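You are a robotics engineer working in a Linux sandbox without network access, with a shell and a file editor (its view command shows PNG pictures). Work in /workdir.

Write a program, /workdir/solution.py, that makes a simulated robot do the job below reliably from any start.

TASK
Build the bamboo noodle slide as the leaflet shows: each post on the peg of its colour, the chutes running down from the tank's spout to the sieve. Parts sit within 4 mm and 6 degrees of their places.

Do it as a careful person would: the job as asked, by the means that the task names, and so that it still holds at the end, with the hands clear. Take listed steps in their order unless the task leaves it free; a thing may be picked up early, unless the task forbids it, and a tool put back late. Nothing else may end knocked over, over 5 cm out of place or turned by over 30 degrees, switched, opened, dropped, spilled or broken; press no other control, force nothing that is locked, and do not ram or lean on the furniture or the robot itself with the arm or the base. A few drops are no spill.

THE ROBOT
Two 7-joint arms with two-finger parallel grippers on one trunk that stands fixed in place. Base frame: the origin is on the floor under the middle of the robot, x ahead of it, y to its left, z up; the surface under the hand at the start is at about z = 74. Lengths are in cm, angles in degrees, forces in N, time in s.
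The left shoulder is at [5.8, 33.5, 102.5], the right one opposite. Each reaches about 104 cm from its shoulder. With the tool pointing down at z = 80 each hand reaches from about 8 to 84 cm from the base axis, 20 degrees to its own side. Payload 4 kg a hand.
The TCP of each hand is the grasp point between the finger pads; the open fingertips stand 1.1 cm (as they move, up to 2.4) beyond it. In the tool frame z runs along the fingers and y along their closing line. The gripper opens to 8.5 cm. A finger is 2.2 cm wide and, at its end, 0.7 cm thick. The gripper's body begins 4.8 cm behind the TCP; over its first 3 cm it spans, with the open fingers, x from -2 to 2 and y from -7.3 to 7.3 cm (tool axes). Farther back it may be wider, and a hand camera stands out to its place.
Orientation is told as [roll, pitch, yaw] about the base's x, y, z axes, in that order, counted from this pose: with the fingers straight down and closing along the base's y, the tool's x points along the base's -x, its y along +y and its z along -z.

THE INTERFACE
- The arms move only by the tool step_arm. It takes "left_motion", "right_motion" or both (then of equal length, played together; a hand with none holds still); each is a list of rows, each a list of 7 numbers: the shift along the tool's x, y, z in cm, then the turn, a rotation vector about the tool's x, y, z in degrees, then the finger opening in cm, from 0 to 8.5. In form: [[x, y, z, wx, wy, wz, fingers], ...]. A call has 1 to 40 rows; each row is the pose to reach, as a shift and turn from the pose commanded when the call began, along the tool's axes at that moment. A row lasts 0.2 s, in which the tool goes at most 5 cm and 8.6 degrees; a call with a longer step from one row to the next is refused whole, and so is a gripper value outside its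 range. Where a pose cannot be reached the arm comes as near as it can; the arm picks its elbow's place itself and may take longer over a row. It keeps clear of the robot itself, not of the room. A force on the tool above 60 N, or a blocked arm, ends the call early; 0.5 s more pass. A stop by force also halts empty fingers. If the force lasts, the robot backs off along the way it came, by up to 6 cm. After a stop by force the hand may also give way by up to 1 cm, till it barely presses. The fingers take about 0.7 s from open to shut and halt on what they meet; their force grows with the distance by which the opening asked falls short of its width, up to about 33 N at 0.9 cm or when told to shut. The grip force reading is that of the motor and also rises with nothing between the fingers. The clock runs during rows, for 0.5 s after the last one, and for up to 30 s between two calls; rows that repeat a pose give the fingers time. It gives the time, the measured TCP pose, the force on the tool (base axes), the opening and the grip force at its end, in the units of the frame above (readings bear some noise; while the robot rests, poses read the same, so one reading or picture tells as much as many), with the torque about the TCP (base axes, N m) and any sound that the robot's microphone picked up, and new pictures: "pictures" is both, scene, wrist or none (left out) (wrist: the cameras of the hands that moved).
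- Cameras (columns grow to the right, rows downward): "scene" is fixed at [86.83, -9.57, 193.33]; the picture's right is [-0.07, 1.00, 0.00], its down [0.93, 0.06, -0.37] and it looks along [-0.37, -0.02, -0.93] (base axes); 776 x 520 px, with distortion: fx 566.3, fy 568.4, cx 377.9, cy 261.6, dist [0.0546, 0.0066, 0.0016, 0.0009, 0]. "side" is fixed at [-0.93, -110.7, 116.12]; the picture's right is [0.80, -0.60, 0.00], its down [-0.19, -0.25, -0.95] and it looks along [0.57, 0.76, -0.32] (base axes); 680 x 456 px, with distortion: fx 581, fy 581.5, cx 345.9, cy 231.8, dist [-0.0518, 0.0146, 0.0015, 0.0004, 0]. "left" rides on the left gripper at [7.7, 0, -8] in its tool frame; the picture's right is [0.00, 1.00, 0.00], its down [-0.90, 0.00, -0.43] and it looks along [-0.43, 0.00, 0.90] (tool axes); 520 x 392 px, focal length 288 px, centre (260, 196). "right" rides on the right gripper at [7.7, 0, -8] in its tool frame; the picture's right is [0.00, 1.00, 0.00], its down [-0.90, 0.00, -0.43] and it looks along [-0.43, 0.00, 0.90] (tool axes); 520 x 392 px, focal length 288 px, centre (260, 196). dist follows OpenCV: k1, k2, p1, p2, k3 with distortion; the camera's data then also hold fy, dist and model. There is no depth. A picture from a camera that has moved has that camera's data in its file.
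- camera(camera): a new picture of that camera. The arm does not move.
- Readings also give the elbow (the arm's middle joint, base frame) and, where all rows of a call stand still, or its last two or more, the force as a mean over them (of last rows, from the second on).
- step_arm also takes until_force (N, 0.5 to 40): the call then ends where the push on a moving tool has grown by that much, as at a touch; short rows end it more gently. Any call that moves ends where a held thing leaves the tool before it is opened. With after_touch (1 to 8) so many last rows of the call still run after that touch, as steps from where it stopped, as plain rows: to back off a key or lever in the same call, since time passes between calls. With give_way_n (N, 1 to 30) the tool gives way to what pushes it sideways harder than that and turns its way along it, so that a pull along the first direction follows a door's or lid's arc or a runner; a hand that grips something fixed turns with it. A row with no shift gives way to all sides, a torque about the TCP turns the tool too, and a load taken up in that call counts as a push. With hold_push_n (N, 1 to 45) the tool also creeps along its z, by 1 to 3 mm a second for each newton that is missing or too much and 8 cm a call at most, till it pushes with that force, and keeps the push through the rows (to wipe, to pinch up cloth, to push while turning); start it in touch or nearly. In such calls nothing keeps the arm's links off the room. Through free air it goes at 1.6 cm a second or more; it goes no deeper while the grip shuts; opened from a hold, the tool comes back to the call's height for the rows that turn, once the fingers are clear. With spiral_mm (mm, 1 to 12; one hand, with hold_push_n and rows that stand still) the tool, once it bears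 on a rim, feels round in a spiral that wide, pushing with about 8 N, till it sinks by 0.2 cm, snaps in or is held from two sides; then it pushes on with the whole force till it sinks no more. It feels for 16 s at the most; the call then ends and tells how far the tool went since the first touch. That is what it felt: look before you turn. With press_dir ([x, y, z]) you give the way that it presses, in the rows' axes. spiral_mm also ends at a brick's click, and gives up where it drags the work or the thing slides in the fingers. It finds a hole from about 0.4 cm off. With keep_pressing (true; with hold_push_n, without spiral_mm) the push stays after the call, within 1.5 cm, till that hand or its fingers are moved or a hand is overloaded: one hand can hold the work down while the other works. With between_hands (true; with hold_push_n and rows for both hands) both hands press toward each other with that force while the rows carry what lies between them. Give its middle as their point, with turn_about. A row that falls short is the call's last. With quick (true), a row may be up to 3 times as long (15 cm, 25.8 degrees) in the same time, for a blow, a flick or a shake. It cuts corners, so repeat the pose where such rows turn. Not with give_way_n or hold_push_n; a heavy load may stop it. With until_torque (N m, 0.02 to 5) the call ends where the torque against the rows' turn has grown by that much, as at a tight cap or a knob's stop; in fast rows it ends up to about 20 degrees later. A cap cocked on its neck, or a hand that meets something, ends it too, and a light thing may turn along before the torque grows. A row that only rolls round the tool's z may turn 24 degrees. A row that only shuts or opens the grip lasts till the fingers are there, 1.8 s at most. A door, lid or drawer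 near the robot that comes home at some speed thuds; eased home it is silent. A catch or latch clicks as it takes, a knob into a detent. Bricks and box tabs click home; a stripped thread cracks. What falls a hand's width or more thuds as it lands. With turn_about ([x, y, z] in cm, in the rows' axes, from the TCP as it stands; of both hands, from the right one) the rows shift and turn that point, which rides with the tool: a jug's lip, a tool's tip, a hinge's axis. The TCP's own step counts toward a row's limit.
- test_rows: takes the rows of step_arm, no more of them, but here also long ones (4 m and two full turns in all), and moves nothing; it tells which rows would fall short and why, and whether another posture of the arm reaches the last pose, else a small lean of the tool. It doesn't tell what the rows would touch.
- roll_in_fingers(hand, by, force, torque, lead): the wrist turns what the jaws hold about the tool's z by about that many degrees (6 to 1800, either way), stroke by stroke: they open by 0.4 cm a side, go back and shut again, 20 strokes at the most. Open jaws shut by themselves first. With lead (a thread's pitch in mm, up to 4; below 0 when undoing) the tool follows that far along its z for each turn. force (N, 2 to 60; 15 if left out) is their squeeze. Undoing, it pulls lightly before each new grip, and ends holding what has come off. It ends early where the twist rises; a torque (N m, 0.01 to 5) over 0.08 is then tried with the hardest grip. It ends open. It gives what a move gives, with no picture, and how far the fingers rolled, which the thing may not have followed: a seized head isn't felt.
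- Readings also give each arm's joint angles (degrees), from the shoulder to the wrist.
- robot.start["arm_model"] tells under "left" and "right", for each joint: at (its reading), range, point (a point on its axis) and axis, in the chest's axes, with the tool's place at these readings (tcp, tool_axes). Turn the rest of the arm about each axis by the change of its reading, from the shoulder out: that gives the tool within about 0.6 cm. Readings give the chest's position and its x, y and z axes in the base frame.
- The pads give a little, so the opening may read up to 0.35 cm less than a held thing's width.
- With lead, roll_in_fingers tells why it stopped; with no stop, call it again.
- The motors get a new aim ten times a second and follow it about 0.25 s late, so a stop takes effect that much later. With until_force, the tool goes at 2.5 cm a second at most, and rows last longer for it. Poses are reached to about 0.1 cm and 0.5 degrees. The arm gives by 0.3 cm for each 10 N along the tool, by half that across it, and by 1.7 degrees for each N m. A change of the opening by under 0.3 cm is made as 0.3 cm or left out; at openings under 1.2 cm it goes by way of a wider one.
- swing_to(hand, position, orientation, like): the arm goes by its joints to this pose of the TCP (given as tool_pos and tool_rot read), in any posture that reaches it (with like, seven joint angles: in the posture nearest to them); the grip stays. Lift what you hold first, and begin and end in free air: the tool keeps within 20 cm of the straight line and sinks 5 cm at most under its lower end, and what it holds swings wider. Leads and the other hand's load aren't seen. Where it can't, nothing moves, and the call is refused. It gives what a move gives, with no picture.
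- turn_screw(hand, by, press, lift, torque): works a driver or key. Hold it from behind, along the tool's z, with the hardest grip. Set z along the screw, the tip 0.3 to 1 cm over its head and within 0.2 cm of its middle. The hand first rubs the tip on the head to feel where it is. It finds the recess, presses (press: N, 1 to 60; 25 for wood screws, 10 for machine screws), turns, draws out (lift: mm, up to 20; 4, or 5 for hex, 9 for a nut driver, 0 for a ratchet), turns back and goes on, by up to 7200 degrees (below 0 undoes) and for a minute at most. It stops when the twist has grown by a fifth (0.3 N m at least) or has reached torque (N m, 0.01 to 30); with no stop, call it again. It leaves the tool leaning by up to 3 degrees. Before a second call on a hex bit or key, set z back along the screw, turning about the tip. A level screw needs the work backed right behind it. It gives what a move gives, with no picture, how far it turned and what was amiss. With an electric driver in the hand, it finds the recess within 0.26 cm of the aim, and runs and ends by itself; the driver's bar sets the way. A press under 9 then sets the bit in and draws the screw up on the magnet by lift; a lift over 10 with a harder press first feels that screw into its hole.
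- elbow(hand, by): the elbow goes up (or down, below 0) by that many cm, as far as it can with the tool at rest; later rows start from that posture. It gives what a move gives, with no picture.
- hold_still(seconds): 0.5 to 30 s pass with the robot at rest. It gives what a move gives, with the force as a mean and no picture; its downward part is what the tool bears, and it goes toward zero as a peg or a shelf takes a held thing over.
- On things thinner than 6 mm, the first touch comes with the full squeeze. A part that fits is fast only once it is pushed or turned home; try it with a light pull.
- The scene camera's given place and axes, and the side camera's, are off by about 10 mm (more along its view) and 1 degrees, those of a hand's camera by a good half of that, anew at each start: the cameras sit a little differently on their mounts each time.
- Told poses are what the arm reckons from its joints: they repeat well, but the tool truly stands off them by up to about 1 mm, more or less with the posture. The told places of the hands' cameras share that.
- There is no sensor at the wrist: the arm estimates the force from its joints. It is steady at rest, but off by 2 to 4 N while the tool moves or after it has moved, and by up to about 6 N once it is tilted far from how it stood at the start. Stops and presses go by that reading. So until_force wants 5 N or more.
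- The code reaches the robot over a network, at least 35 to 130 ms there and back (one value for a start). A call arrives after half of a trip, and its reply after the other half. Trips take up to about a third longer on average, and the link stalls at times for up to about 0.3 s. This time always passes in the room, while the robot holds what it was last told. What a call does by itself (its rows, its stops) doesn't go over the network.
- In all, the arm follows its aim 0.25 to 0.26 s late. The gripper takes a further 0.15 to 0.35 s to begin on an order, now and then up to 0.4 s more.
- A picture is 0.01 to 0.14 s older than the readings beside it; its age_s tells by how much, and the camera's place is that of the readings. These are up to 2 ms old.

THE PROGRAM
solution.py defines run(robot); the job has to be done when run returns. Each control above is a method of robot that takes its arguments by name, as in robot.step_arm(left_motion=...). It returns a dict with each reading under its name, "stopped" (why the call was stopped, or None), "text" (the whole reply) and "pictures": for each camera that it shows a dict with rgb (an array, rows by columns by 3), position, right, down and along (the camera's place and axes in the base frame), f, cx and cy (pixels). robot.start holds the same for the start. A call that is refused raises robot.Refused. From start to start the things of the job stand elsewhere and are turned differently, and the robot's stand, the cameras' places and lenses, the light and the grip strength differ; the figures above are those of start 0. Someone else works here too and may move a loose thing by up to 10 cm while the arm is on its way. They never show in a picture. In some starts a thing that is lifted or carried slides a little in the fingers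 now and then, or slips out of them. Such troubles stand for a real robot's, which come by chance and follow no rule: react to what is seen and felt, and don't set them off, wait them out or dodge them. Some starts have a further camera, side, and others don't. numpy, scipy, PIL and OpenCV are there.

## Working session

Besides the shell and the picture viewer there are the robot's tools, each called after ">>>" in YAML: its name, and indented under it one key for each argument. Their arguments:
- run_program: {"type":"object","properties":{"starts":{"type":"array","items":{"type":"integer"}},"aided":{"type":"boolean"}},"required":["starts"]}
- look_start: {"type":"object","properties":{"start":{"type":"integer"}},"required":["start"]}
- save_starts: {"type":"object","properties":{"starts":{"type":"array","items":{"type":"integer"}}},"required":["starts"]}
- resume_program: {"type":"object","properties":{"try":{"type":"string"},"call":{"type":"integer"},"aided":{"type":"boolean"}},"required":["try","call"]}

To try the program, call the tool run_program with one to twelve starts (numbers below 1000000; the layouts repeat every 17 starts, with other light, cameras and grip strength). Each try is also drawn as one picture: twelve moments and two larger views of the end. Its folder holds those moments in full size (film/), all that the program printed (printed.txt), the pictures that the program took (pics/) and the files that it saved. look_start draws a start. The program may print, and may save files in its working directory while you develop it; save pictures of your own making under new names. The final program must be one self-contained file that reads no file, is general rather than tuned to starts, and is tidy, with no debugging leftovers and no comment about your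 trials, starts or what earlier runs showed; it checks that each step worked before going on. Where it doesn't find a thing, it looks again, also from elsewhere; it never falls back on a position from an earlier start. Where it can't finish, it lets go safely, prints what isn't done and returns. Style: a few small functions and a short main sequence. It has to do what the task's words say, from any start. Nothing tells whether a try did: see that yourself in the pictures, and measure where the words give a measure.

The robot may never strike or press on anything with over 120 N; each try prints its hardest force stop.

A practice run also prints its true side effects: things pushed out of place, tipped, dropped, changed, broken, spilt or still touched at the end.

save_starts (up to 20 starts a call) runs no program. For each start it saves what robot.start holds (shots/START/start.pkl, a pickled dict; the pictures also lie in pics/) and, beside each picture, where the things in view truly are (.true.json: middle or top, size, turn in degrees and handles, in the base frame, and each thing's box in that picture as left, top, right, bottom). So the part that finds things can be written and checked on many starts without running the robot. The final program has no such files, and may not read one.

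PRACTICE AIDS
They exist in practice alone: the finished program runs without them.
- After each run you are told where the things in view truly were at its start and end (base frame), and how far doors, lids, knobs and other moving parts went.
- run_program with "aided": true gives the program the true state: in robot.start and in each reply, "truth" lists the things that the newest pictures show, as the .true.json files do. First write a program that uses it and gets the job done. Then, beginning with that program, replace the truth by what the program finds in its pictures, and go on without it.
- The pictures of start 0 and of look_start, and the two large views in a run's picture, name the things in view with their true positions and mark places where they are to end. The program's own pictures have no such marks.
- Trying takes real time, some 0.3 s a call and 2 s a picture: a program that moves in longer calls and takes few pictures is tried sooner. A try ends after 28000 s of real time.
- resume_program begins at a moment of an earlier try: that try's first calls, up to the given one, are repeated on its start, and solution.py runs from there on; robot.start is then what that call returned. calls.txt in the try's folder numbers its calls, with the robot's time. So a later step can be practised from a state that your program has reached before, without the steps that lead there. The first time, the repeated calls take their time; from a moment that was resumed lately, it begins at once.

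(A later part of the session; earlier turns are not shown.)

```bash
cd /workdir && awk -F'[[ ]' '$2>=225' runs/026_start33/log.txt | cut -c1-260
```

```text
[227 545s] placed #75 13 0.28 [ 0.04 -0.02  0.   -0.    0.    0.  ] [ 0.04 -0.02  0.  ] white post [ 53.22 -12.98  83.6 ] yaw 165.7 tilt 0.0 
[227 545s] STEP 14
[227 545s] plan 14 right 0.0 chute [ 60.66 -54.65  77.27] yaw -86.5 tilt 0.0 [ 60.57 -53.12  79.65   0.     0.   273.51] [ 55.89 -24.02  92.05  -0.    -0.   270.87] False
[228 551s] travel right [ 60.57 -53.12  84.15] None [-0.07  0.04  0.11  0.03 -0.4  -0.39] [-28.   49.1 -15.4  71.6  13.5  61.4 105.1]
[229 551s] measure #76 0.62 [-0.09  0.08  0.   -0.   -0.    0.08] chute [ 60.57 -54.57  77.27] yaw -86.4 tilt 0.0 
[231 556s] grasp None 4.14 4.16 41.6 [ 0.01 -0.   -0.06  0.2   0.01  0.2 ]
[233 559s] travel right [ 48.96 -28.02  95.51] stopped in row 1 (right hand): the held thing left the tool; the commanded pose is now the measured one [-11.54  25.01  11.74  -0.    -0.    -2.73] [-28.1  48.8 -15.5  72.9  13.6  60.  104.3]
[233 559s] TROUBLE 14 the right hand was stopped on its way
[234 562s] travel right [ 58.34 -50.63  96.53] None [-0.01  0.01  0.    0.01 -0.22  0.09] [-31.9  41.2 -24.5  65.   13.5  79.5 129.7]
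[236 568s] travel right [ 64.08 -57.47  96.53] None [ 0.06 -0.   -0.01  0.04  0.36 -0.01] [-17.1  45.3  13.1  53.7  -8.7  78.  -12.4]
[238 572s] travel right [ 57.13 -57.47  96.53] None [-0.02  0.02 -0.06 -0.    0.   -0.2 ] [  -6.7   42.5   36.3   64.6  -20.4   80.6 -100.8]
[239 572s] search 0.38 chute [ 54.21 -55.33  76.6 ] yaw -100.0 tilt 78.5 
[239 572s] plan 14 right 15.4 chute [ 54.21 -55.33  76.68] yaw -100.0 tilt 79.0 [ 56.67 -50.26  78.19  -0.     0.   170.02] [ 40.46 -63.43  78.19  -0.    -0.    -0.  ] True
[240 593s] travel right [ 56.67 -50.26  82.69] None [ 0.02 -0.05 -0.01 -0.02 -0.1   0.12] [-16.8  43.3   3.6  85.   -3.2  52.   11.3]
[241 593s] measure #77 0.22 [-0.04  0.18  0.    0.   -0.   -0.18] chute [ 54.17 -55.15  76.68] yaw -100.2 tilt 79.0 
[241 593s] TROUBLE 14 things have moved
[242 598s] travel right [ 54.96 -59.61  96.53] None [-0.09  0.06  0.06 -0.16 -0.23  0.01] [-15.   36.7  22.4  71.6 -11.1  71.9 -43.7]
[244 604s] travel right [ 53.39 -50.68  96.53] None [ 0.08  0.01  0.    0.06  0.21 -0.09] [-36.4  33.7 -23.9  78.3  10.3  71.9 112.8]
[246 613s] travel right [ 41.56 -59.74  98.84] None [-0.05 -0.08 -0.03  0.13 -0.06  0.22] [-20.2  19.   32.9  98.6 -24.5  63.2 -98.2]
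[247 613s] search 0.42 chute [ 54.19 -55.31  76.65] yaw -100.0 tilt 79.3 
[247 613s] plan 14 right 17.7 chute [ 54.19 -55.31  76.68] yaw -100.0 tilt 79.0 [ 56.65 -50.24  78.19  -0.    -0.   170.02] [ 40.46 -63.43  78.19  -0.    -0.    -0.  ] True
[248 631s] travel right [ 56.65 -50.24  82.69] None [ 0.09 -0.03 -0.01 -0.18  0.13 -0.18] [-18.7  43.1   0.5  85.3  -0.7  51.5   9.7]
[249 631s] measure #78 0.2 [ 0.02  0.17 -0.   -0.   -0.   -0.47] chute [ 54.22 -55.12  76.68] yaw -100.4 tilt 79.0 
[249 631s] TROUBLE 14 things have moved
[250 635s] travel right [ 57.69 -58.04  96.53] None [-0.06 -0.06 -0.05  0.06  0.08  0.2 ] [-20.7  36.9   8.9  69.2  -4.8  70.6 -11. ]
[252 639s] travel right [ 57.69 -52.21  96.53] None [ 0.04 -0.06  0.02 -0.16 -0.27 -0.32] [-28.9  36.1 -12.1  71.7   4.2  71.3  58.1]
[254 645s] travel right [ 50.74 -58.04  96.53] None [ 0.02  0.01  0.    0.17  0.27 -0.02] [ -7.3  34.4  34.8  79.  -16.1  72.8 -97.9]
[255 645s] search 0.39 chute [ 54.17 -55.32  76.65] yaw -99.9 tilt 78.2 
[255 645s] plan 14 right 19.3 chute [ 54.17 -55.32  76.68] yaw -99.9 tilt 79.0 [ 56.62 -50.24  78.19  -0.     0.   170.1 ] [ 40.46 -63.43  78.19  -0.    -0.    -0.  ] True
[256 662s] travel right [ 56.62 -50.24  82.69] None [-0.02  0.02  0.02 -0.03 -0.2   0.2 ] [-18.1  43.3   1.4  84.9  -1.1  52.    9.7]
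[257 662s] measure #79 0.23 [ 0.03  0.14  0.   -0.   -0.   -0.39] chute [ 54.2  -55.17  76.68] yaw -100.3 tilt 79.0 
[257 662s] TROUBLE 14 things have moved
[258 668s] travel right [ 51.87 -68.39  98.84] None [-0.02  0.01 -0.01  0.13  0.17  0.14] [-35.7  45.7  19.2  50.6 -23.2  93.3 -49.5]
[260 674s] travel right [ 54.99 -50.7   96.53] None [ 0.07 -0.01  0.   -0.33 -0.14 -0.01] [-33.8  34.6 -20.3  75.9   7.9  71.9  94.2]
[262 683s] travel right [ 40.78 -55.17  98.84] None [ 0.   -0.03 -0.07  0.2   0.2  -0.06] [  -9.5   11.5   34.8  108.   -18.6   54.4 -126.9]
[263 683s] search 0.46 chute [ 54.18 -55.32  76.58] yaw -99.8 tilt 78.9 
[263 683s] plan 14 right 17.3 chute [ 54.18 -55.32  76.68] yaw -99.8 tilt 79.0 [ 56.63 -50.23  78.19   0.    -0.   170.16] [ 40.46 -63.43  78.19  -0.    -0.    -0.  ] True
[264 702s] travel right [ 56.63 -50.23  82.69] None [ 0.09  0.01  0.13  0.06 -0.21  0.06] [-20.1  43.4  -2.   85.1   2.   51.7   7.5]
[265 702s] measure #80 0.21 [-0.01  0.13 -0.   -0.   -0.   -0.39] chute [ 54.18 -55.17  76.68] yaw -100.2 tilt 79.0 
[265 702s] TROUBLE 14 things have moved
[266 706s] travel right [ 58.71 -55.17  96.53] None [ 0.   -0.02 -0.05  0.1  -0.    0.01] [-26.1  37.   -4.5  69.1   1.5  70.6  22. ]
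[268 710s] travel right [ 56.51 -68.39  98.84] None [-0.05  0.09  0.05 -0.28 -0.15 -0.12] [-37.3  57.6   9.9  25.1 -16.6 107.5 -40.2]
[270 714s] travel right [ 40.76 -55.17  98.84] None [ 0.   -0.02  0.05  0.29  0.4   0.07] [ -13.    11.1   30.5  108.3  -17.6   53.5 -128. ]
[271 714s] search 0.42 chute [ 54.18 -55.32  76.6 ] yaw -99.8 tilt 79.4 
[271 714s] plan 14 right 16.4 chute [ 54.18 -55.32  76.68] yaw -99.8 tilt 79.0 [ 56.62 -50.23  78.19  -0.    -0.   170.22] [ 40.46 -63.43  78.19  -0.    -0.    -0.  ] True
[272 733s] travel right [ 56.62 -50.23  82.69] None [ 0.03 -0.11  0.08 -0.05 -0.3   0.12] [-21.6  43.6  -4.8  84.9   4.3  52.    5.5]
[273 733s] measure #81 0.22 [-0.01  0.15  0.   -0.   -0.   -0.39] chute [ 54.18 -55.15  76.68] yaw -100.2 tilt 79.0 
[273 733s] TROUBLE 14 things have moved
[274 737s] travel right [ 54.97 -59.62  96.53] None [-0.01  0.07 -0.03 -0.31  0.05 -0.31] [-19.9  35.8  13.5  71.6  -5.8  71.1 -47.1]
[276 743s] travel right [ 56.51 -41.94  98.84] None [-0.   -0.04  0.06  0.25  0.25  0.14] [-15.4  32.9 -22.1  76.2  24.7  77.   69.6]
[278 752s] travel right [ 49.92 -56.7   96.53] None [-0.01  0.02  0.03  0.1  -0.28 -0.3 ] [  -8.1   33.3   31.6   80.   -14.1   73.6 -119.7]
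[279 752s] search 0.37 chute [ 54.18 -55.32  76.71] yaw -100.0 tilt 79.0 
[279 752s] plan 14 right 22.1 chute [ 54.18 -55.32  76.68] yaw -100.0 tilt 79.0 [ 56.64 -50.24  78.19   0.    -0.   170.01] [ 40.46 -63.43  78.19  -0.    -0.    -0.  ] True
[280 770s] travel right [ 56.64 -50.24  82.69] None [-0.05  0.   -0.01 -0.12 -0.08  0.31] [-21.4  43.5  -4.2  84.7   3.6  51.9   5.9]
[281 770s] measure #82 0.23 [-0.    0.15 -0.   -0.   -0.   -0.33] chute [ 54.19 -55.15  76.68] yaw -100.3 tilt 79.0 
[281 770s] TROUBLE 14 things have moved
[282 775s] travel right [ 53.4  -59.62  96.53] None [ 0.02  0.02 -0.09 -0.2   0.03  0.  ] [-17.5  34.9  18.1  73.7  -7.4  71.5 -65.3]
[284 782s] travel right [ 54.97 -50.69  96.53] None [-0.01  0.04  0.05  0.35  0.24  0.02] [-38.2  35.7 -28.8  76.3  13.8  71.8  89.8]
[286 790s] travel right [ 40.77 -55.15  98.84] None [-0.02 -0.02 -0.02 -0.2  -0.1  -0.04] [ -18.5   11.3   23.9  107.4  -16.    54.2 -129.9]
[287 790s] search 0.46 chute [ 54.22 -55.32  76.6 ] yaw -99.9 tilt 79.0 
[287 790s] plan 14 right 24.0 chute [ 54.22 -55.32  76.68] yaw -99.9 tilt 79.0 [ 56.66 -50.24  78.19  -0.     0.   170.14] [ 40.46 -63.43  78.19  -0.    -0.    -0.  ] True
[288 809s] travel right [ 56.66 -50.24  82.69] None [ 0.06  0.01  0.01 -0.15 -0.28  0.14] [-24.1  43.9  -8.8  84.5   7.6  52.5   3.1]
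[289 809s] measure #83 0.21 [-0.08  0.    0.    0.   -0.   -0.91] chute [ 54.15 -55.28  76.68] yaw -100.8 tilt 79.0 
[289 809s] TROUBLE 14 things have moved
[290 813s] travel right [ 58.41 -53.72  96.53] None [ 0.07  0.01  0.02  0.15  0.16 -0.29] [-32.8  37.4 -18.4  70.5   9.5  70.7  35.7]
[292 817s] travel right [ 54.94 -59.74  96.53] None [-0.03 -0.06 -0.08  0.02 -0.1   0.01] [-23.   35.6   7.5  71.5  -1.5  70.9 -50.6]
[294 824s] travel right [ 51.88 -51.35  96.53] None [0.03 0.01 0.03 0.17 0.1  0.1 ] [-47.4  37.5 -43.3  79.1  22.9  75.3 123.5]
[296 826s] search 0.36 chute [ 54.19 -55.31  76.67] yaw -100.0 tilt 79.2 
[296 826s] plan 14 right 24.9 chute [ 54.19 -55.31  76.68] yaw -100.0 tilt 79.0 [ 54.74 -61.06  78.19  -0.     0.   170.  ] [ 40.46 -52.43  78.19  -0.    -0.    -0.  ] True
[297 844s] travel right [ 54.74 -61.06  82.69] None [ 0.   -0.    0.06 -0.43 -0.13 -0.1 ] [-18.1  47.6  22.4  78.7 -19.7  57.9  34.6]
[298 844s] measure #84 0.22 [ 0.01 -0.01  0.    0.    0.    0.21] chute [ 54.2  -55.33  76.68] yaw -99.8 tilt 79.0 
[298 844s] TROUBLE 14 things have moved
[299 848s] travel right [ 58.74 -55.33  96.53] None [ 0.02 -0.15 -0.04  0.4   0.2   0.03] [-12.5  37.2  20.8  70.4 -14.7  71.3  33.4]
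[301 852s] travel right [ 54.99 -50.86  96.53] None [-0.08  0.05 -0.04 -0.1   0.02  0.2 ] [-21.6  33.    1.3  76.1  -4.6  71.8 104. ]
[303 858s] travel right [ 51.87 -68.54  98.84] None [ 0.01  0.01 -0.01  0.1  -0.02 -0.2 ] [-28.8  48.2  38.7  50.6 -36.1  97.6 -42.6]
[304 858s] search 0.38 chute [ 54.21 -55.35  76.59] yaw -100.0 tilt 79.0 
[304 858s] TROUBLE 14 the chute cannot be reached
[305 881s] travel right [ 50.74 -58.26  96.53] None [-0.01  0.05  0.03 -0.36 -0.04  0.02] [  2.2  40.5  56.1  78.5 -29.8  78.3 -86.8]
[308 887s] travel right [ 57.68 -58.26  96.53] None [ 0.02 -0.04  0.02  0.29 -0.12  0.02] [-28.3  37.3  -5.4  68.8   4.9  70.6 -17.3]
[310 891s] travel right [ 57.68 -52.43  96.53] None [ 0.   -0.    0.    0.01  0.14  0.11] [-36.2  37.8 -25.6  71.7  13.   71.6  51.6]
[311 891s] search 0.4 chute [ 54.18 -55.35  76.69] yaw -99.9 tilt 78.5 
[311 891s] TROUBLE 14 the chute cannot be reached
[312 912s] travel right [ 54.97 -50.88  96.53] None [-0.03 -0.03 -0.03 -0.3   0.05  0.3 ] [-42.6  38.  -37.2  75.4  18.7  73.7  86. ]
[314 917s] travel right [ 58.44 -56.9   96.53] None [-0.04  0.02  0.   -0.   -0.   -0.3 ] [-29.7  37.8  -9.4  68.2   6.   70.9   0.9]
[316 923s] travel right [ 40.76 -55.35  98.84] None [ 0.   -0.11 -0.06  0.29  0.   -0.04] [ -18.8   11.    23.4  107.6  -15.2   53.7 -130.4]
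[317 923s] search 0.43 chute [ 54.19 -55.32  76.61] yaw -99.9 tilt 79.1 
[317 923s] plan 14 right 18.7 chute [ 54.19 -55.32  76.68] yaw -99.9 tilt 79.0 [ 56.64 -50.24  78.19  -0.     0.   170.08] [ 40.46 -63.43  78.19  -0.    -0.    -0.  ] True
[318 942s] travel right [ 56.64 -50.24  82.69] None [ 0.08 -0.01  0.07 -0.38 -0.44  0.08] [-25.5  44.3 -11.1  84.3   9.5  52.9   1.7]
[319 942s] measure #85 0.21 [-0.03  0.01  0.    0.    0.   -0.93] chute [ 54.17 -55.26  76.68] yaw -100.9 tilt 79.0 
[319 942s] TROUBLE 14 things have moved
[320 947s] travel right [ 42. -62. 108.] None [ 0.09 -0.07  0.    0.1   0.3  -0.1 ] [-47.8  21.1 -13.4  74.7   4.7  84.4  35. ]
[320 947s] cpu 254.112551622
```

```bash
cd /workdir && cat dev/sv.py; awk -F'[[ ]' '$2>=170 && $2<=240' runs/026_start32/log.txt | cut -c1-220; ls runs/026_start32/pics | head -5; ls runs/026_start32/pics | wc -l
```

```text
"""python dev/sv.py RUN n1 n2 ... : overlay snaps"""
import sys
exec(open('dev/off.py').read())
class H_:
    def __init__(s,d): s.mount=d['mount'];s.grey=d['grey'];s.side=d['side'];s.pose=d['pose'];s.w=d['width']
    def read(s,n): return s.w
def snaps(run):
    S=pickle.load(open(glob.glob(f'runs/{run}*/snaps.pkl')[0],'rb'));png=None
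    for d in S:
        if d['png'] is not None: png=d['png']
        d['png']=png
    return {d['n']:d for d in S}
def view_of(d):
    T=d['told'];raw=cv2.imdecode(d['png'],1)
    return View(H_(d),dict(right=T[:3,0],down=T[:3,1],along=T[:3,2],position=T[:3,3],rgb=raw,f=288.3,cx=260,cy=196))
def things_of(l): return [Thing(SH[n],T) for n,T in l]
if __name__=='__main__':
    S=snaps(sys.argv[1]);ims=[]
    for n in map(int,sys.argv[2:]):
        d=S[n];v=view_of(d)
        im=draw(v,things_of(d['things']),Z=1.5 if len(sys.argv)>4 else 2,others=things_of(d['others']))
        cv2.putText(im,f"{n} {d['name']}",(5,22),0,0.7,(0,255,255),2);ims.append(im)
    while len(ims)%2 and len(ims)>1: ims.append(ims[0]*0)
    cv2.imwrite('v/a.png',np.vstack([np.hstack(ims[i:i+2]) for i in range(0,len(ims),2)]))
[170 413s] load #49 0.5 [-0.   -0.02 -0.04 -1.55  0.25 -0.08] 4.13 chute [ 37.85 -35.81  85.51] yaw 88.9 tilt 1.5 
[170 413s] site #50 0.31 [-0.04 -0.01 -0.    0.    0.    0.05] base [ 52.65 -29.03  75.71] yaw -90.8 tilt 0.0 
[170 413s] support #51 0.35 [ 0.01 -0.   -0.    0.   -0.   -0.  ] red post [ 43.35 -38.03  78.1 ] yaw 179.2 tilt 0.0 
[170 413s] support #52 0.48 [ 0.01 -0.   -0.    0.    0.    0.  ] red post [ 43.53 -27.04  77.93] yaw 134.1 tilt 1.3 
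[171 416s] travel right [ 43.47 -30.83  86.45] None [-0.    0.03  0.02  0.16  0.19  0.04] [-12.9  30.3 -27.5 108.6  21.5  52.8  62.2]
[172 419s] touch True 0.05 [ 0.3 -0.1 -1. ] [-0.04  0.04  0.05 -0.06  0.1   0.03]
[173 419s] load #53 0.49 [ 0.01  0.01 -0.02 -0.09 -0.14  0.06] 4.13 chute [ 43.43 -32.35  82.12] yaw 89.0 tilt 0.2 
[173 419s] legs [-0.02  0.23  0.07 -0.02  0.23  0.03]
[176 423s] placed #54 8 0.45 [-0.01  0.21  0.    0.   -0.    0.28] [-0.01  0.21  0.  ] chute [ 43.44 -32.38  82.07] yaw 89.2 tilt 0.0 
[176 423s] STEP 9
[176 423s] plan 9 right 0.0 chute [ 62.18 -54.69  77.27] yaw 136.6 tilt 0.0 [ 63.29 -55.74  79.65   0.    -0.   136.63] [ 54.99 -39.57  88.25  -0.    -0.   179.54] False
[177 429s] travel right [ 63.29 -55.74  84.15] None [-0.01 -0.13  0.07 -0.28 -0.15 -0.47] [-18.9  52.1   6.4  63.1  -5.7  65.4 -17.6]
[178 429s] measure #55 0.6 [ 0.    0.   -0.   -0.    0.    0.06] chute [ 62.18 -54.69  77.27] yaw 136.7 tilt 0.0 
[180 434s] grasp None 4.17 4.16 41.3 [ 0.    0.05 -0.    0.29 -0.13  0.08]
[182 439s] travel right [ 51.02 -32.69  91.65] None [-0.09 -0.01  0.01 -0.   -0.    0.26] [-2.6 26.9 -4.4 96.9  2.8 56.3 -3.7]
[183 439s] load #56 0.56 [ 0.04 -0.04 -0.07 -0.96 -0.16  0.09] 4.17 chute [ 49.58 -32.62  89.34] yaw 179.2 tilt 1.0 
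[183 439s] site #57 0.48 [-0.1   0.13  0.    0.    0.    0.23] base [ 52.51 -28.9   75.71] yaw -90.6 tilt 0.0 
[183 439s] support #58 0.45 [ 0.01 -0.04 -0.    0.   -0.   -0.  ] yellow post [ 58.82 -39.49  80.  ] yaw 179.4 tilt 0.0 
[183 439s] support #59 0.57 [-0.02  0.07 -0.    0.    0.    0.  ] yellow post [ 47.75 -39.34  80.  ] yaw 134.4 tilt 0.0 
[184 443s] travel right [ 54.88 -39.52  90.38] None [-0.04  0.03 -0.02  0.06  0.24 -0.09] [-10.7  32.5  -4.   89.7   1.7  57.5   5.8]
[185 446s] touch True 0.05 [-0.6  0.4 -0.4] [ 0.   -0.01  0.05 -0.16 -0.04  0.09]
[186 446s] load #60 0.58 [-0.02 -0.04 -0.   -0.53 -0.13  0.01] 4.17 chute [ 53.34 -39.42  85.93] yaw 179.3 tilt 0.7 
[186 446s] legs [-0.02 -0.01  0.05 -0.02 -0.02  0.07]
[189 450s] placed #61 9 0.58 [-0.01  0.02  0.   -0.    0.    0.19] [-0.01  0.02  0.  ] chute [ 53.35 -39.4   85.87] yaw 179.4 tilt 0.0 
[189 450s] STEP 10
[189 450s] plan 10 right 0.0 blue post [56.07  5.52 81.1 ] yaw -180.0 tilt 0.0 [ 56.07   5.52  85.32   0.    -0.   315.02] [ 60.8  -23.97  86.12  -0.    -0.   269.41] False
[190 456s] travel right [56.07  5.52 89.82] None [-0.18  0.02 -0.14 -0.07 -0.21  0.32] [ 25.   55.4 -33.3  52.   27.2  79.   83.6]
[191 456s] measure #62 0.39 [ 0.08 -0.13  0.   -0.    0.    0.01] blue post [56.15  5.39 81.1 ] yaw -180.0 tilt 0.0 
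[193 460s] grasp None 2.31 2.38 40.8 [ 0.07  0.05 -0.07 -0.07  0.21 -0.18]
[195 466s] travel right [ 60.73 -24.    90.39] None [ 0.02  0.06  0.02 -0.09 -0.05 -0.01] [ -8.1  44.3 -33.2  74.6  24.3  67.9  93. ]
[196 466s] load #63 0.26 [ 0.06 -0.02  0.57  0.13  0.35  0.03] 2.31 blue post [ 60.72 -23.96  85.51] yaw 164.4 tilt 0.5 
[196 466s] site #64 0.4 [ 0.   -0.06 -0.    0.   -0.    0.06] base [ 52.52 -28.97  75.71] yaw -90.5 tilt 0.0 
[197 468s] travel right [ 60.77 -24.1   89.76] None [-0.03  0.01 -0.04  0.18  0.18 -0.03] [ -7.8  44.4 -32.8  75.5  25.   66.6  92.5]
[198 471s] touch True 0.1 [-0.5  1.4  1. ] [ 0.02 -0.01  0.1   0.24  0.29  0.03]
[201 474s] placed #65 10 0.38 [-0.02 -0.01 -0.    0.   -0.    0.  ] [-0.02 -0.01 -0.  ] blue post [ 60.79 -24.04  81.9 ] yaw 164.5 tilt 0.0 
[201 474s] STEP 11
[201 474s] plan 11 right 0.4 blue post [62.92  5.55 81.1 ] yaw -180.0 tilt 0.0 [ 62.79   5.42  85.29  10.61 -10.6  225.02] [ 60.71 -34.84  86.09 -15.     0.14  89.47] False
[202 478s] travel right [61.97  4.6  89.64] None [-0.08 -0.02  0.1   0.07 -0.07  0.02] [ 25.4  47.8 -14.6  65.1   9.8  53.7   6.3]
[203 478s] measure #66 0.37 [-0.08 -0.11  0.    0.   -0.   -0.  ] blue post [62.84  5.44 81.1 ] yaw -180.0 tilt 0.0 
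[205 483s] grasp None 2.31 2.38 41.4 [ 0.    0.04 -0.02  0.07 -0.21 -0.01]
[207 490s] travel right [ 60.68 -32.31  90.31] None [ 0.17 -0.02  0.11  0.1   0.29  0.08] [ 22.9  41.5  25.4  77.9  -1.8  64.  -93.1]
[208 490s] load #67 0.34 [ -1.41  -0.01   0.48   1.1  -26.01  -0.09] 2.31 blue post [ 60.67 -29.41  85.49] yaw 41.8 tilt 25.9 
[208 490s] site #68 0.47 [-0.    0.04  0.    0.    0.    0.05] base [ 52.52 -28.94  75.71] yaw -90.5 tilt 0.0 
[209 494s] travel right [ 60.67 -35.53  90.4 ] None [-0.2  -0.15 -0.11 -0.51  0.68 -0.04] [  35.1   51.2   34.8   74.6   14.1   68.9 -106.7]
[210 496s] touch True 2.08 [ 4.3  1.6 -1.8] [ 0.22 -0.08  2.08 -0.39 -0.37  0.08]
[210 496s] MISS (0, 0)
[213 508s] travel right [ 60.74 -34.45  91.6 ] None [-0.06 -0.03 -0.06 -0.09 -0.07 -0.22] [-36.7  51.7 -30.3  71.6 -17.2  71.9 111. ]
[214 508s] load #69 0.35 [ 0.89  0.04 -0.87 -0.85 24.65 -0.39] 2.31 blue post [ 60.9  -32.51  87.68] yaw -138.0 tilt 24.7 
[214 508s] site #70 0.37 [-0.24 -0.15 -0.   -0.   -0.   -0.41] base [ 52.32 -29.03  75.71] yaw -90.9 tilt 0.0 
[215 511s] travel right [ 60.45 -35.21  89.32] None [ 0.08  0.02 -0.   -0.03 -0.09  0.03] [-22.2  43.1 -19.8  76.9  -3.   63.6  97.2]
[216 514s] touch True -0.07 [-0.5  0.   0.1] [-0.02 -0.07 -0.07  0.03 -0.01 -0.06]
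[219 517s] placed #71 11 0.44 [-0.01 -0.03 -0.    0.   -0.    0.  ] [-0.01 -0.03 -0.  ] blue post [ 60.45 -35.17  81.9 ] yaw -135.9 tilt 0.0 
[219 517s] STEP 12
[219 517s] plan 12 right 0.4 white post [56.03 11.73 82.8 ] yaw -180.0 tilt 0.0 [ 55.85  11.78  88.69  -3.87 -14.49 345.04] [ 63.35 -16.79  89.49 -15.     0.24 269.1 ] False
[220 522s] travel right [54.72 12.08 93.04] None [-0.05 -0.04  0.1  -0.12 -0.07  0.21] [ 39.4  51.6 -24.3  53.   34.1  74.9 102.3]
[221 522s] measure #72 0.41 [ 0.17 -0.1  -0.   -0.    0.    0.02] white post [56.2  11.64 82.8 ] yaw -179.9 tilt 0.0 
[223 527s] grasp None 2.31 2.38 42.0 [-0.01  0.04 -0.02  0.4  -0.   -0.24]
[225 533s] travel right [ 63.19 -16.92  93.71] None [ 0.03  0.01  0.1  -0.06  0.27  0.09] [  9.6  39.2 -22.5  75.9  30.8  62.  109.4]
[226 533s] load #73 0.26 [-0.02 -0.03 -0.03 -0.04  0.34  0.02] 2.31 white post [ 63.31 -16.98  87.73] yaw 164.0 tilt 0.3 
[226 533s] site #74 0.41 [ 0.06 -0.01  0.    0.   -0.    0.01] base [ 52.38 -29.05  75.71] yaw -90.9 tilt 0.0 
[227 535s] travel right [ 63.26 -16.91  92.48] None [-0.   -0.03 -0.05 -0.27  0.    0.02] [  9.7  40.  -22.2  76.6  31.3  60.6 108.8]
[228 538s] touch True 0.05 [ 0.7  1.  -0.7] [ 0.04  0.02  0.05 -0.24  0.07 -0.05]
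[231 540s] placed #75 12 0.32 [ 0.08 -0.12  0.    0.   -0.   -0.  ] [ 0.08 -0.12  0.  ] white post [ 63.49 -17.1   83.6 ] yaw 164.1 tilt 0.0 
[231 540s] STEP 13
[231 540s] plan 13 right 0.4 white post [62.83 11.76 82.8 ] yaw -180.0 tilt 0.0 [ 62.7   11.63  88.69  10.61 -10.6  225.03] [ 58.03 -16.85  89.49  -4.11 -14.43 164.11] False
[232 546s] travel right [61.87 10.81 93.04] None [ 0.06  0.09  0.09  0.07 -0.07  0.03] [34.4 50.4 -6.7 52.   3.8 63.   5.7]
[233 546s] measure #76 0.44 [ 0.03 -0.12  0.   -0.    0.    0.  ] white post [62.86 11.64 82.8 ] yaw -180.0 tilt 0.0 
[235 550s] grasp None 2.31 2.38 41.7 [ 0.01 -0.02 -0.07  0.07 -0.07 -0.07]
[237 556s] travel right [ 58.04 -16.97  93.76] None [-0.04 -0.    0.2   0.04  0.13 -0.09] [11.  28.2 -5.9 92.8 -0.8 44.4 14. ]
[238 556s] load #77 0.2 [-0.08 -0.05 -0.01  0.08  0.44  0.04] 2.31 white post [ 58.2  -16.87  87.59] yaw 164.2 tilt 0.5 
[238 556s] site #78 0.33 [-0.11  0.04 -0.   -0.   -0.    0.24] base [ 52.33 -29.03  75.71] yaw -90.6 tilt 0.0 
[239 559s] travel right [ 58.03 -16.94  92.57] None [ 0.02 -0.01 -0.05 -0.23  0.03  0.12] [11.  29.1 -5.9 93.3 -0.9 43.6 14.1]
[240 562s] touch True -0.03 [-0.2  1.2 -1. ] [ 0.07  0.03 -0.03  0.23 -0.03 -0.12]
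000_left.json
000_left.png
000_right.json
000_right.png
000_scene.json
420
```

```bash
cd /workdir && export OMP_NUM_THREADS=1 OPENBLAS_NUM_THREADS=1; python dev/sv.py 026_start32 67 69 71 74; cp v/a.png v/b.png; python dev/sv.py 026_start32 132 140 141 143
```

```text
(no output)
```

View /workdir/v/b.png

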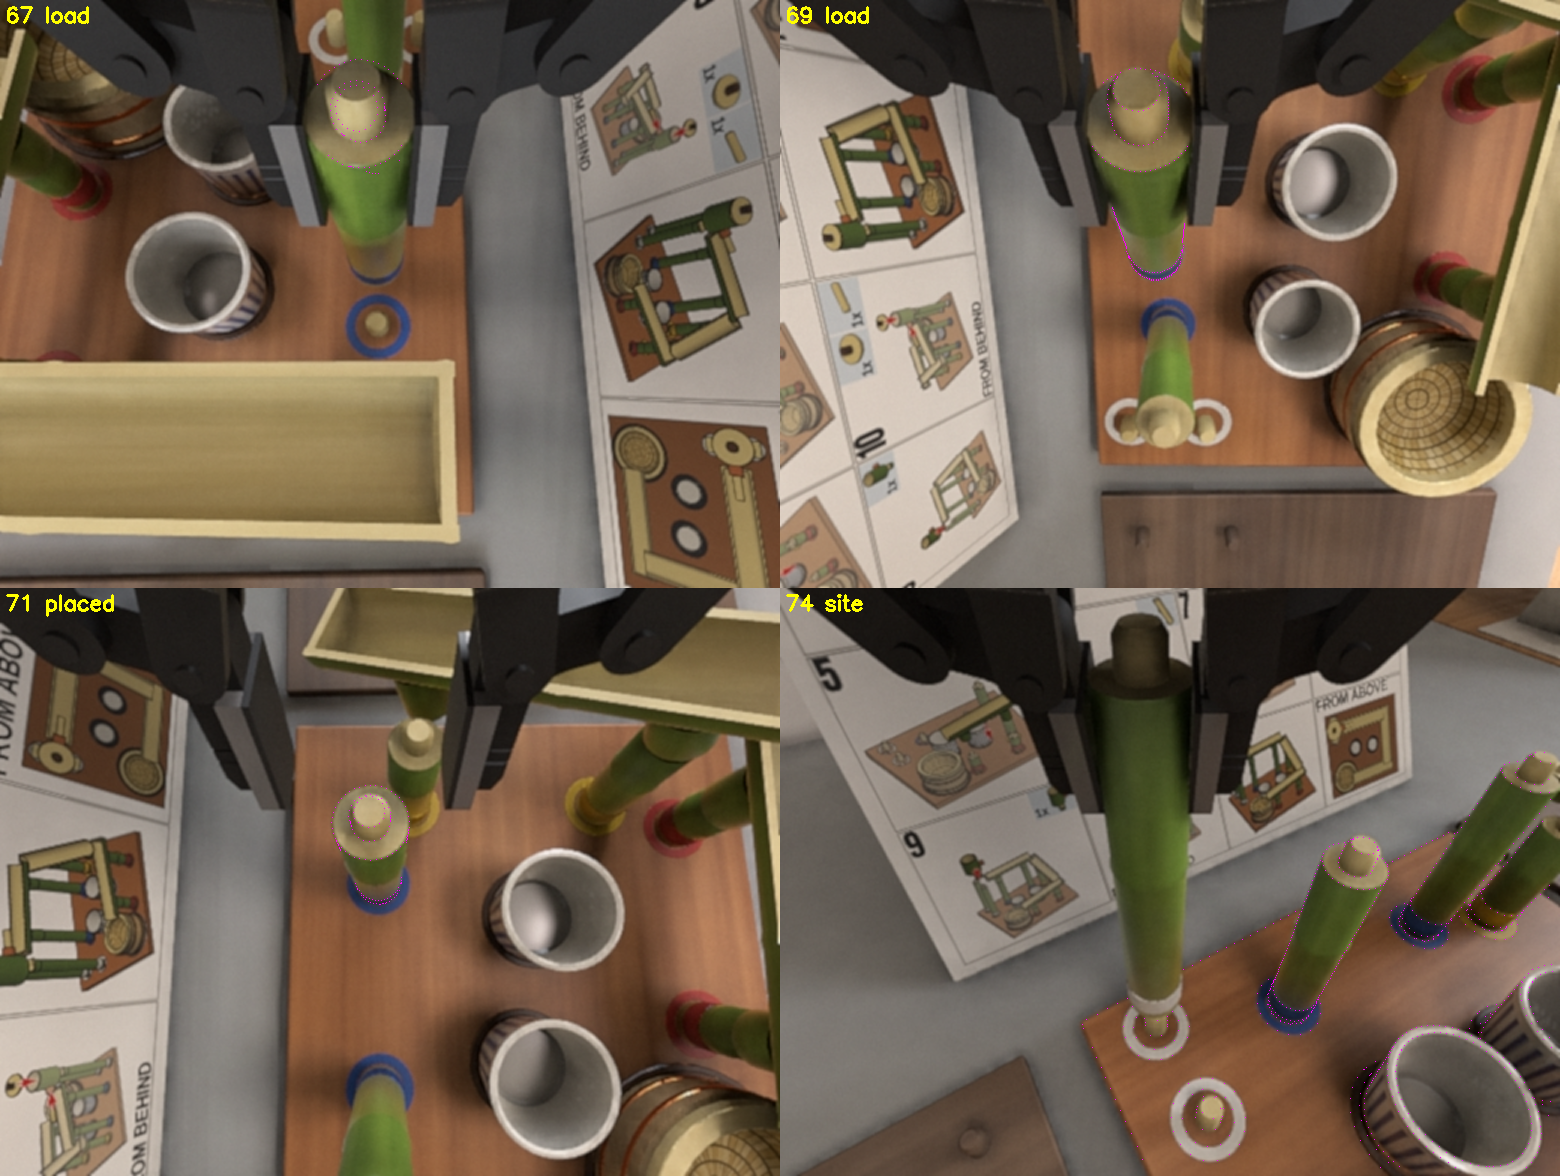

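View /workdir/runs/026_start32/film/06_563s.png

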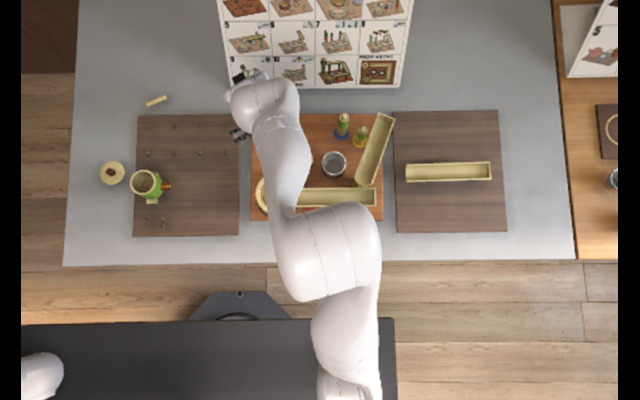

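View /workdir/v/a.png

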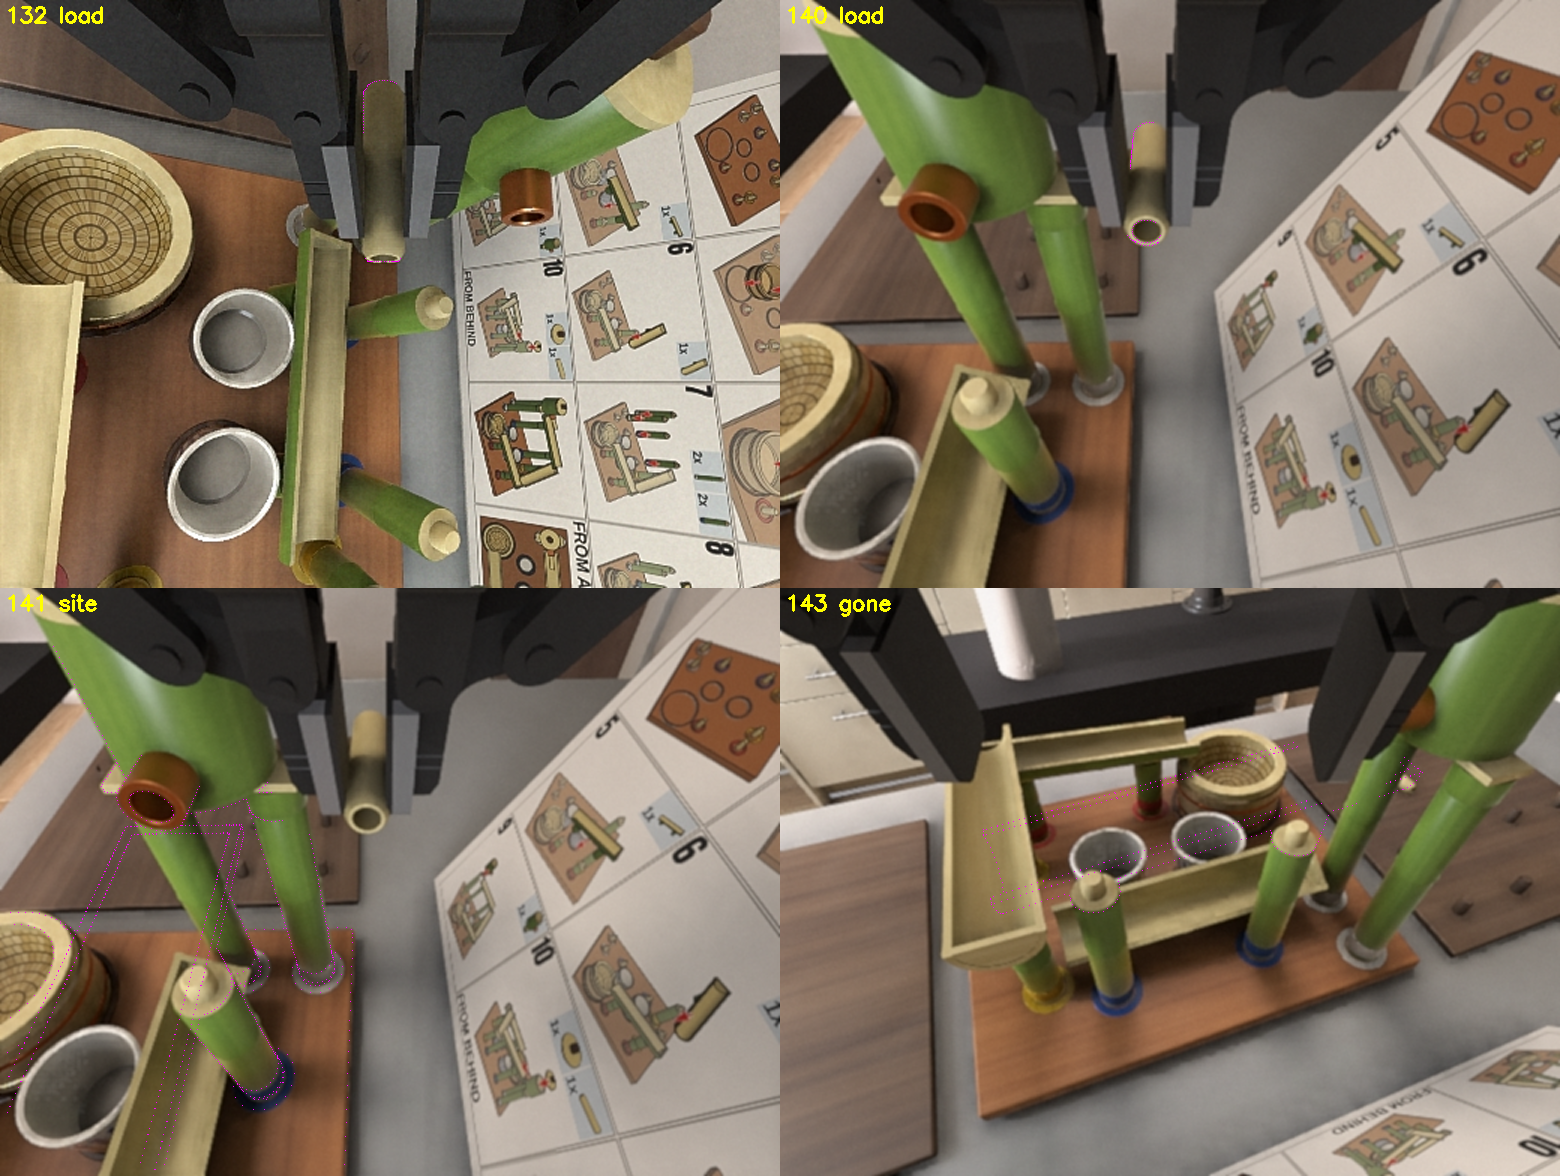

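```bash
cd /workdir && export OMP_NUM_THREADS=1 OPENBLAS_NUM_THREADS=1; cp v/a.png v/c.png; python dev/sv.py 026_start33 77 84; cp v/a.png v/b.png; python dev/sv.py 026_start32 101 103; python -c "
import cv2,numpy as np
cv2.imwrite('v/d.png',cv2.resize(np.vstack([cv2.imread('v/b.png'),cv2.imread('v/a.png')]),None,fx=0.85,fy=0.85,interpolation=cv2.INTER_AREA))"; cp v/c.png v/a.png
```

```text
(no output)
```

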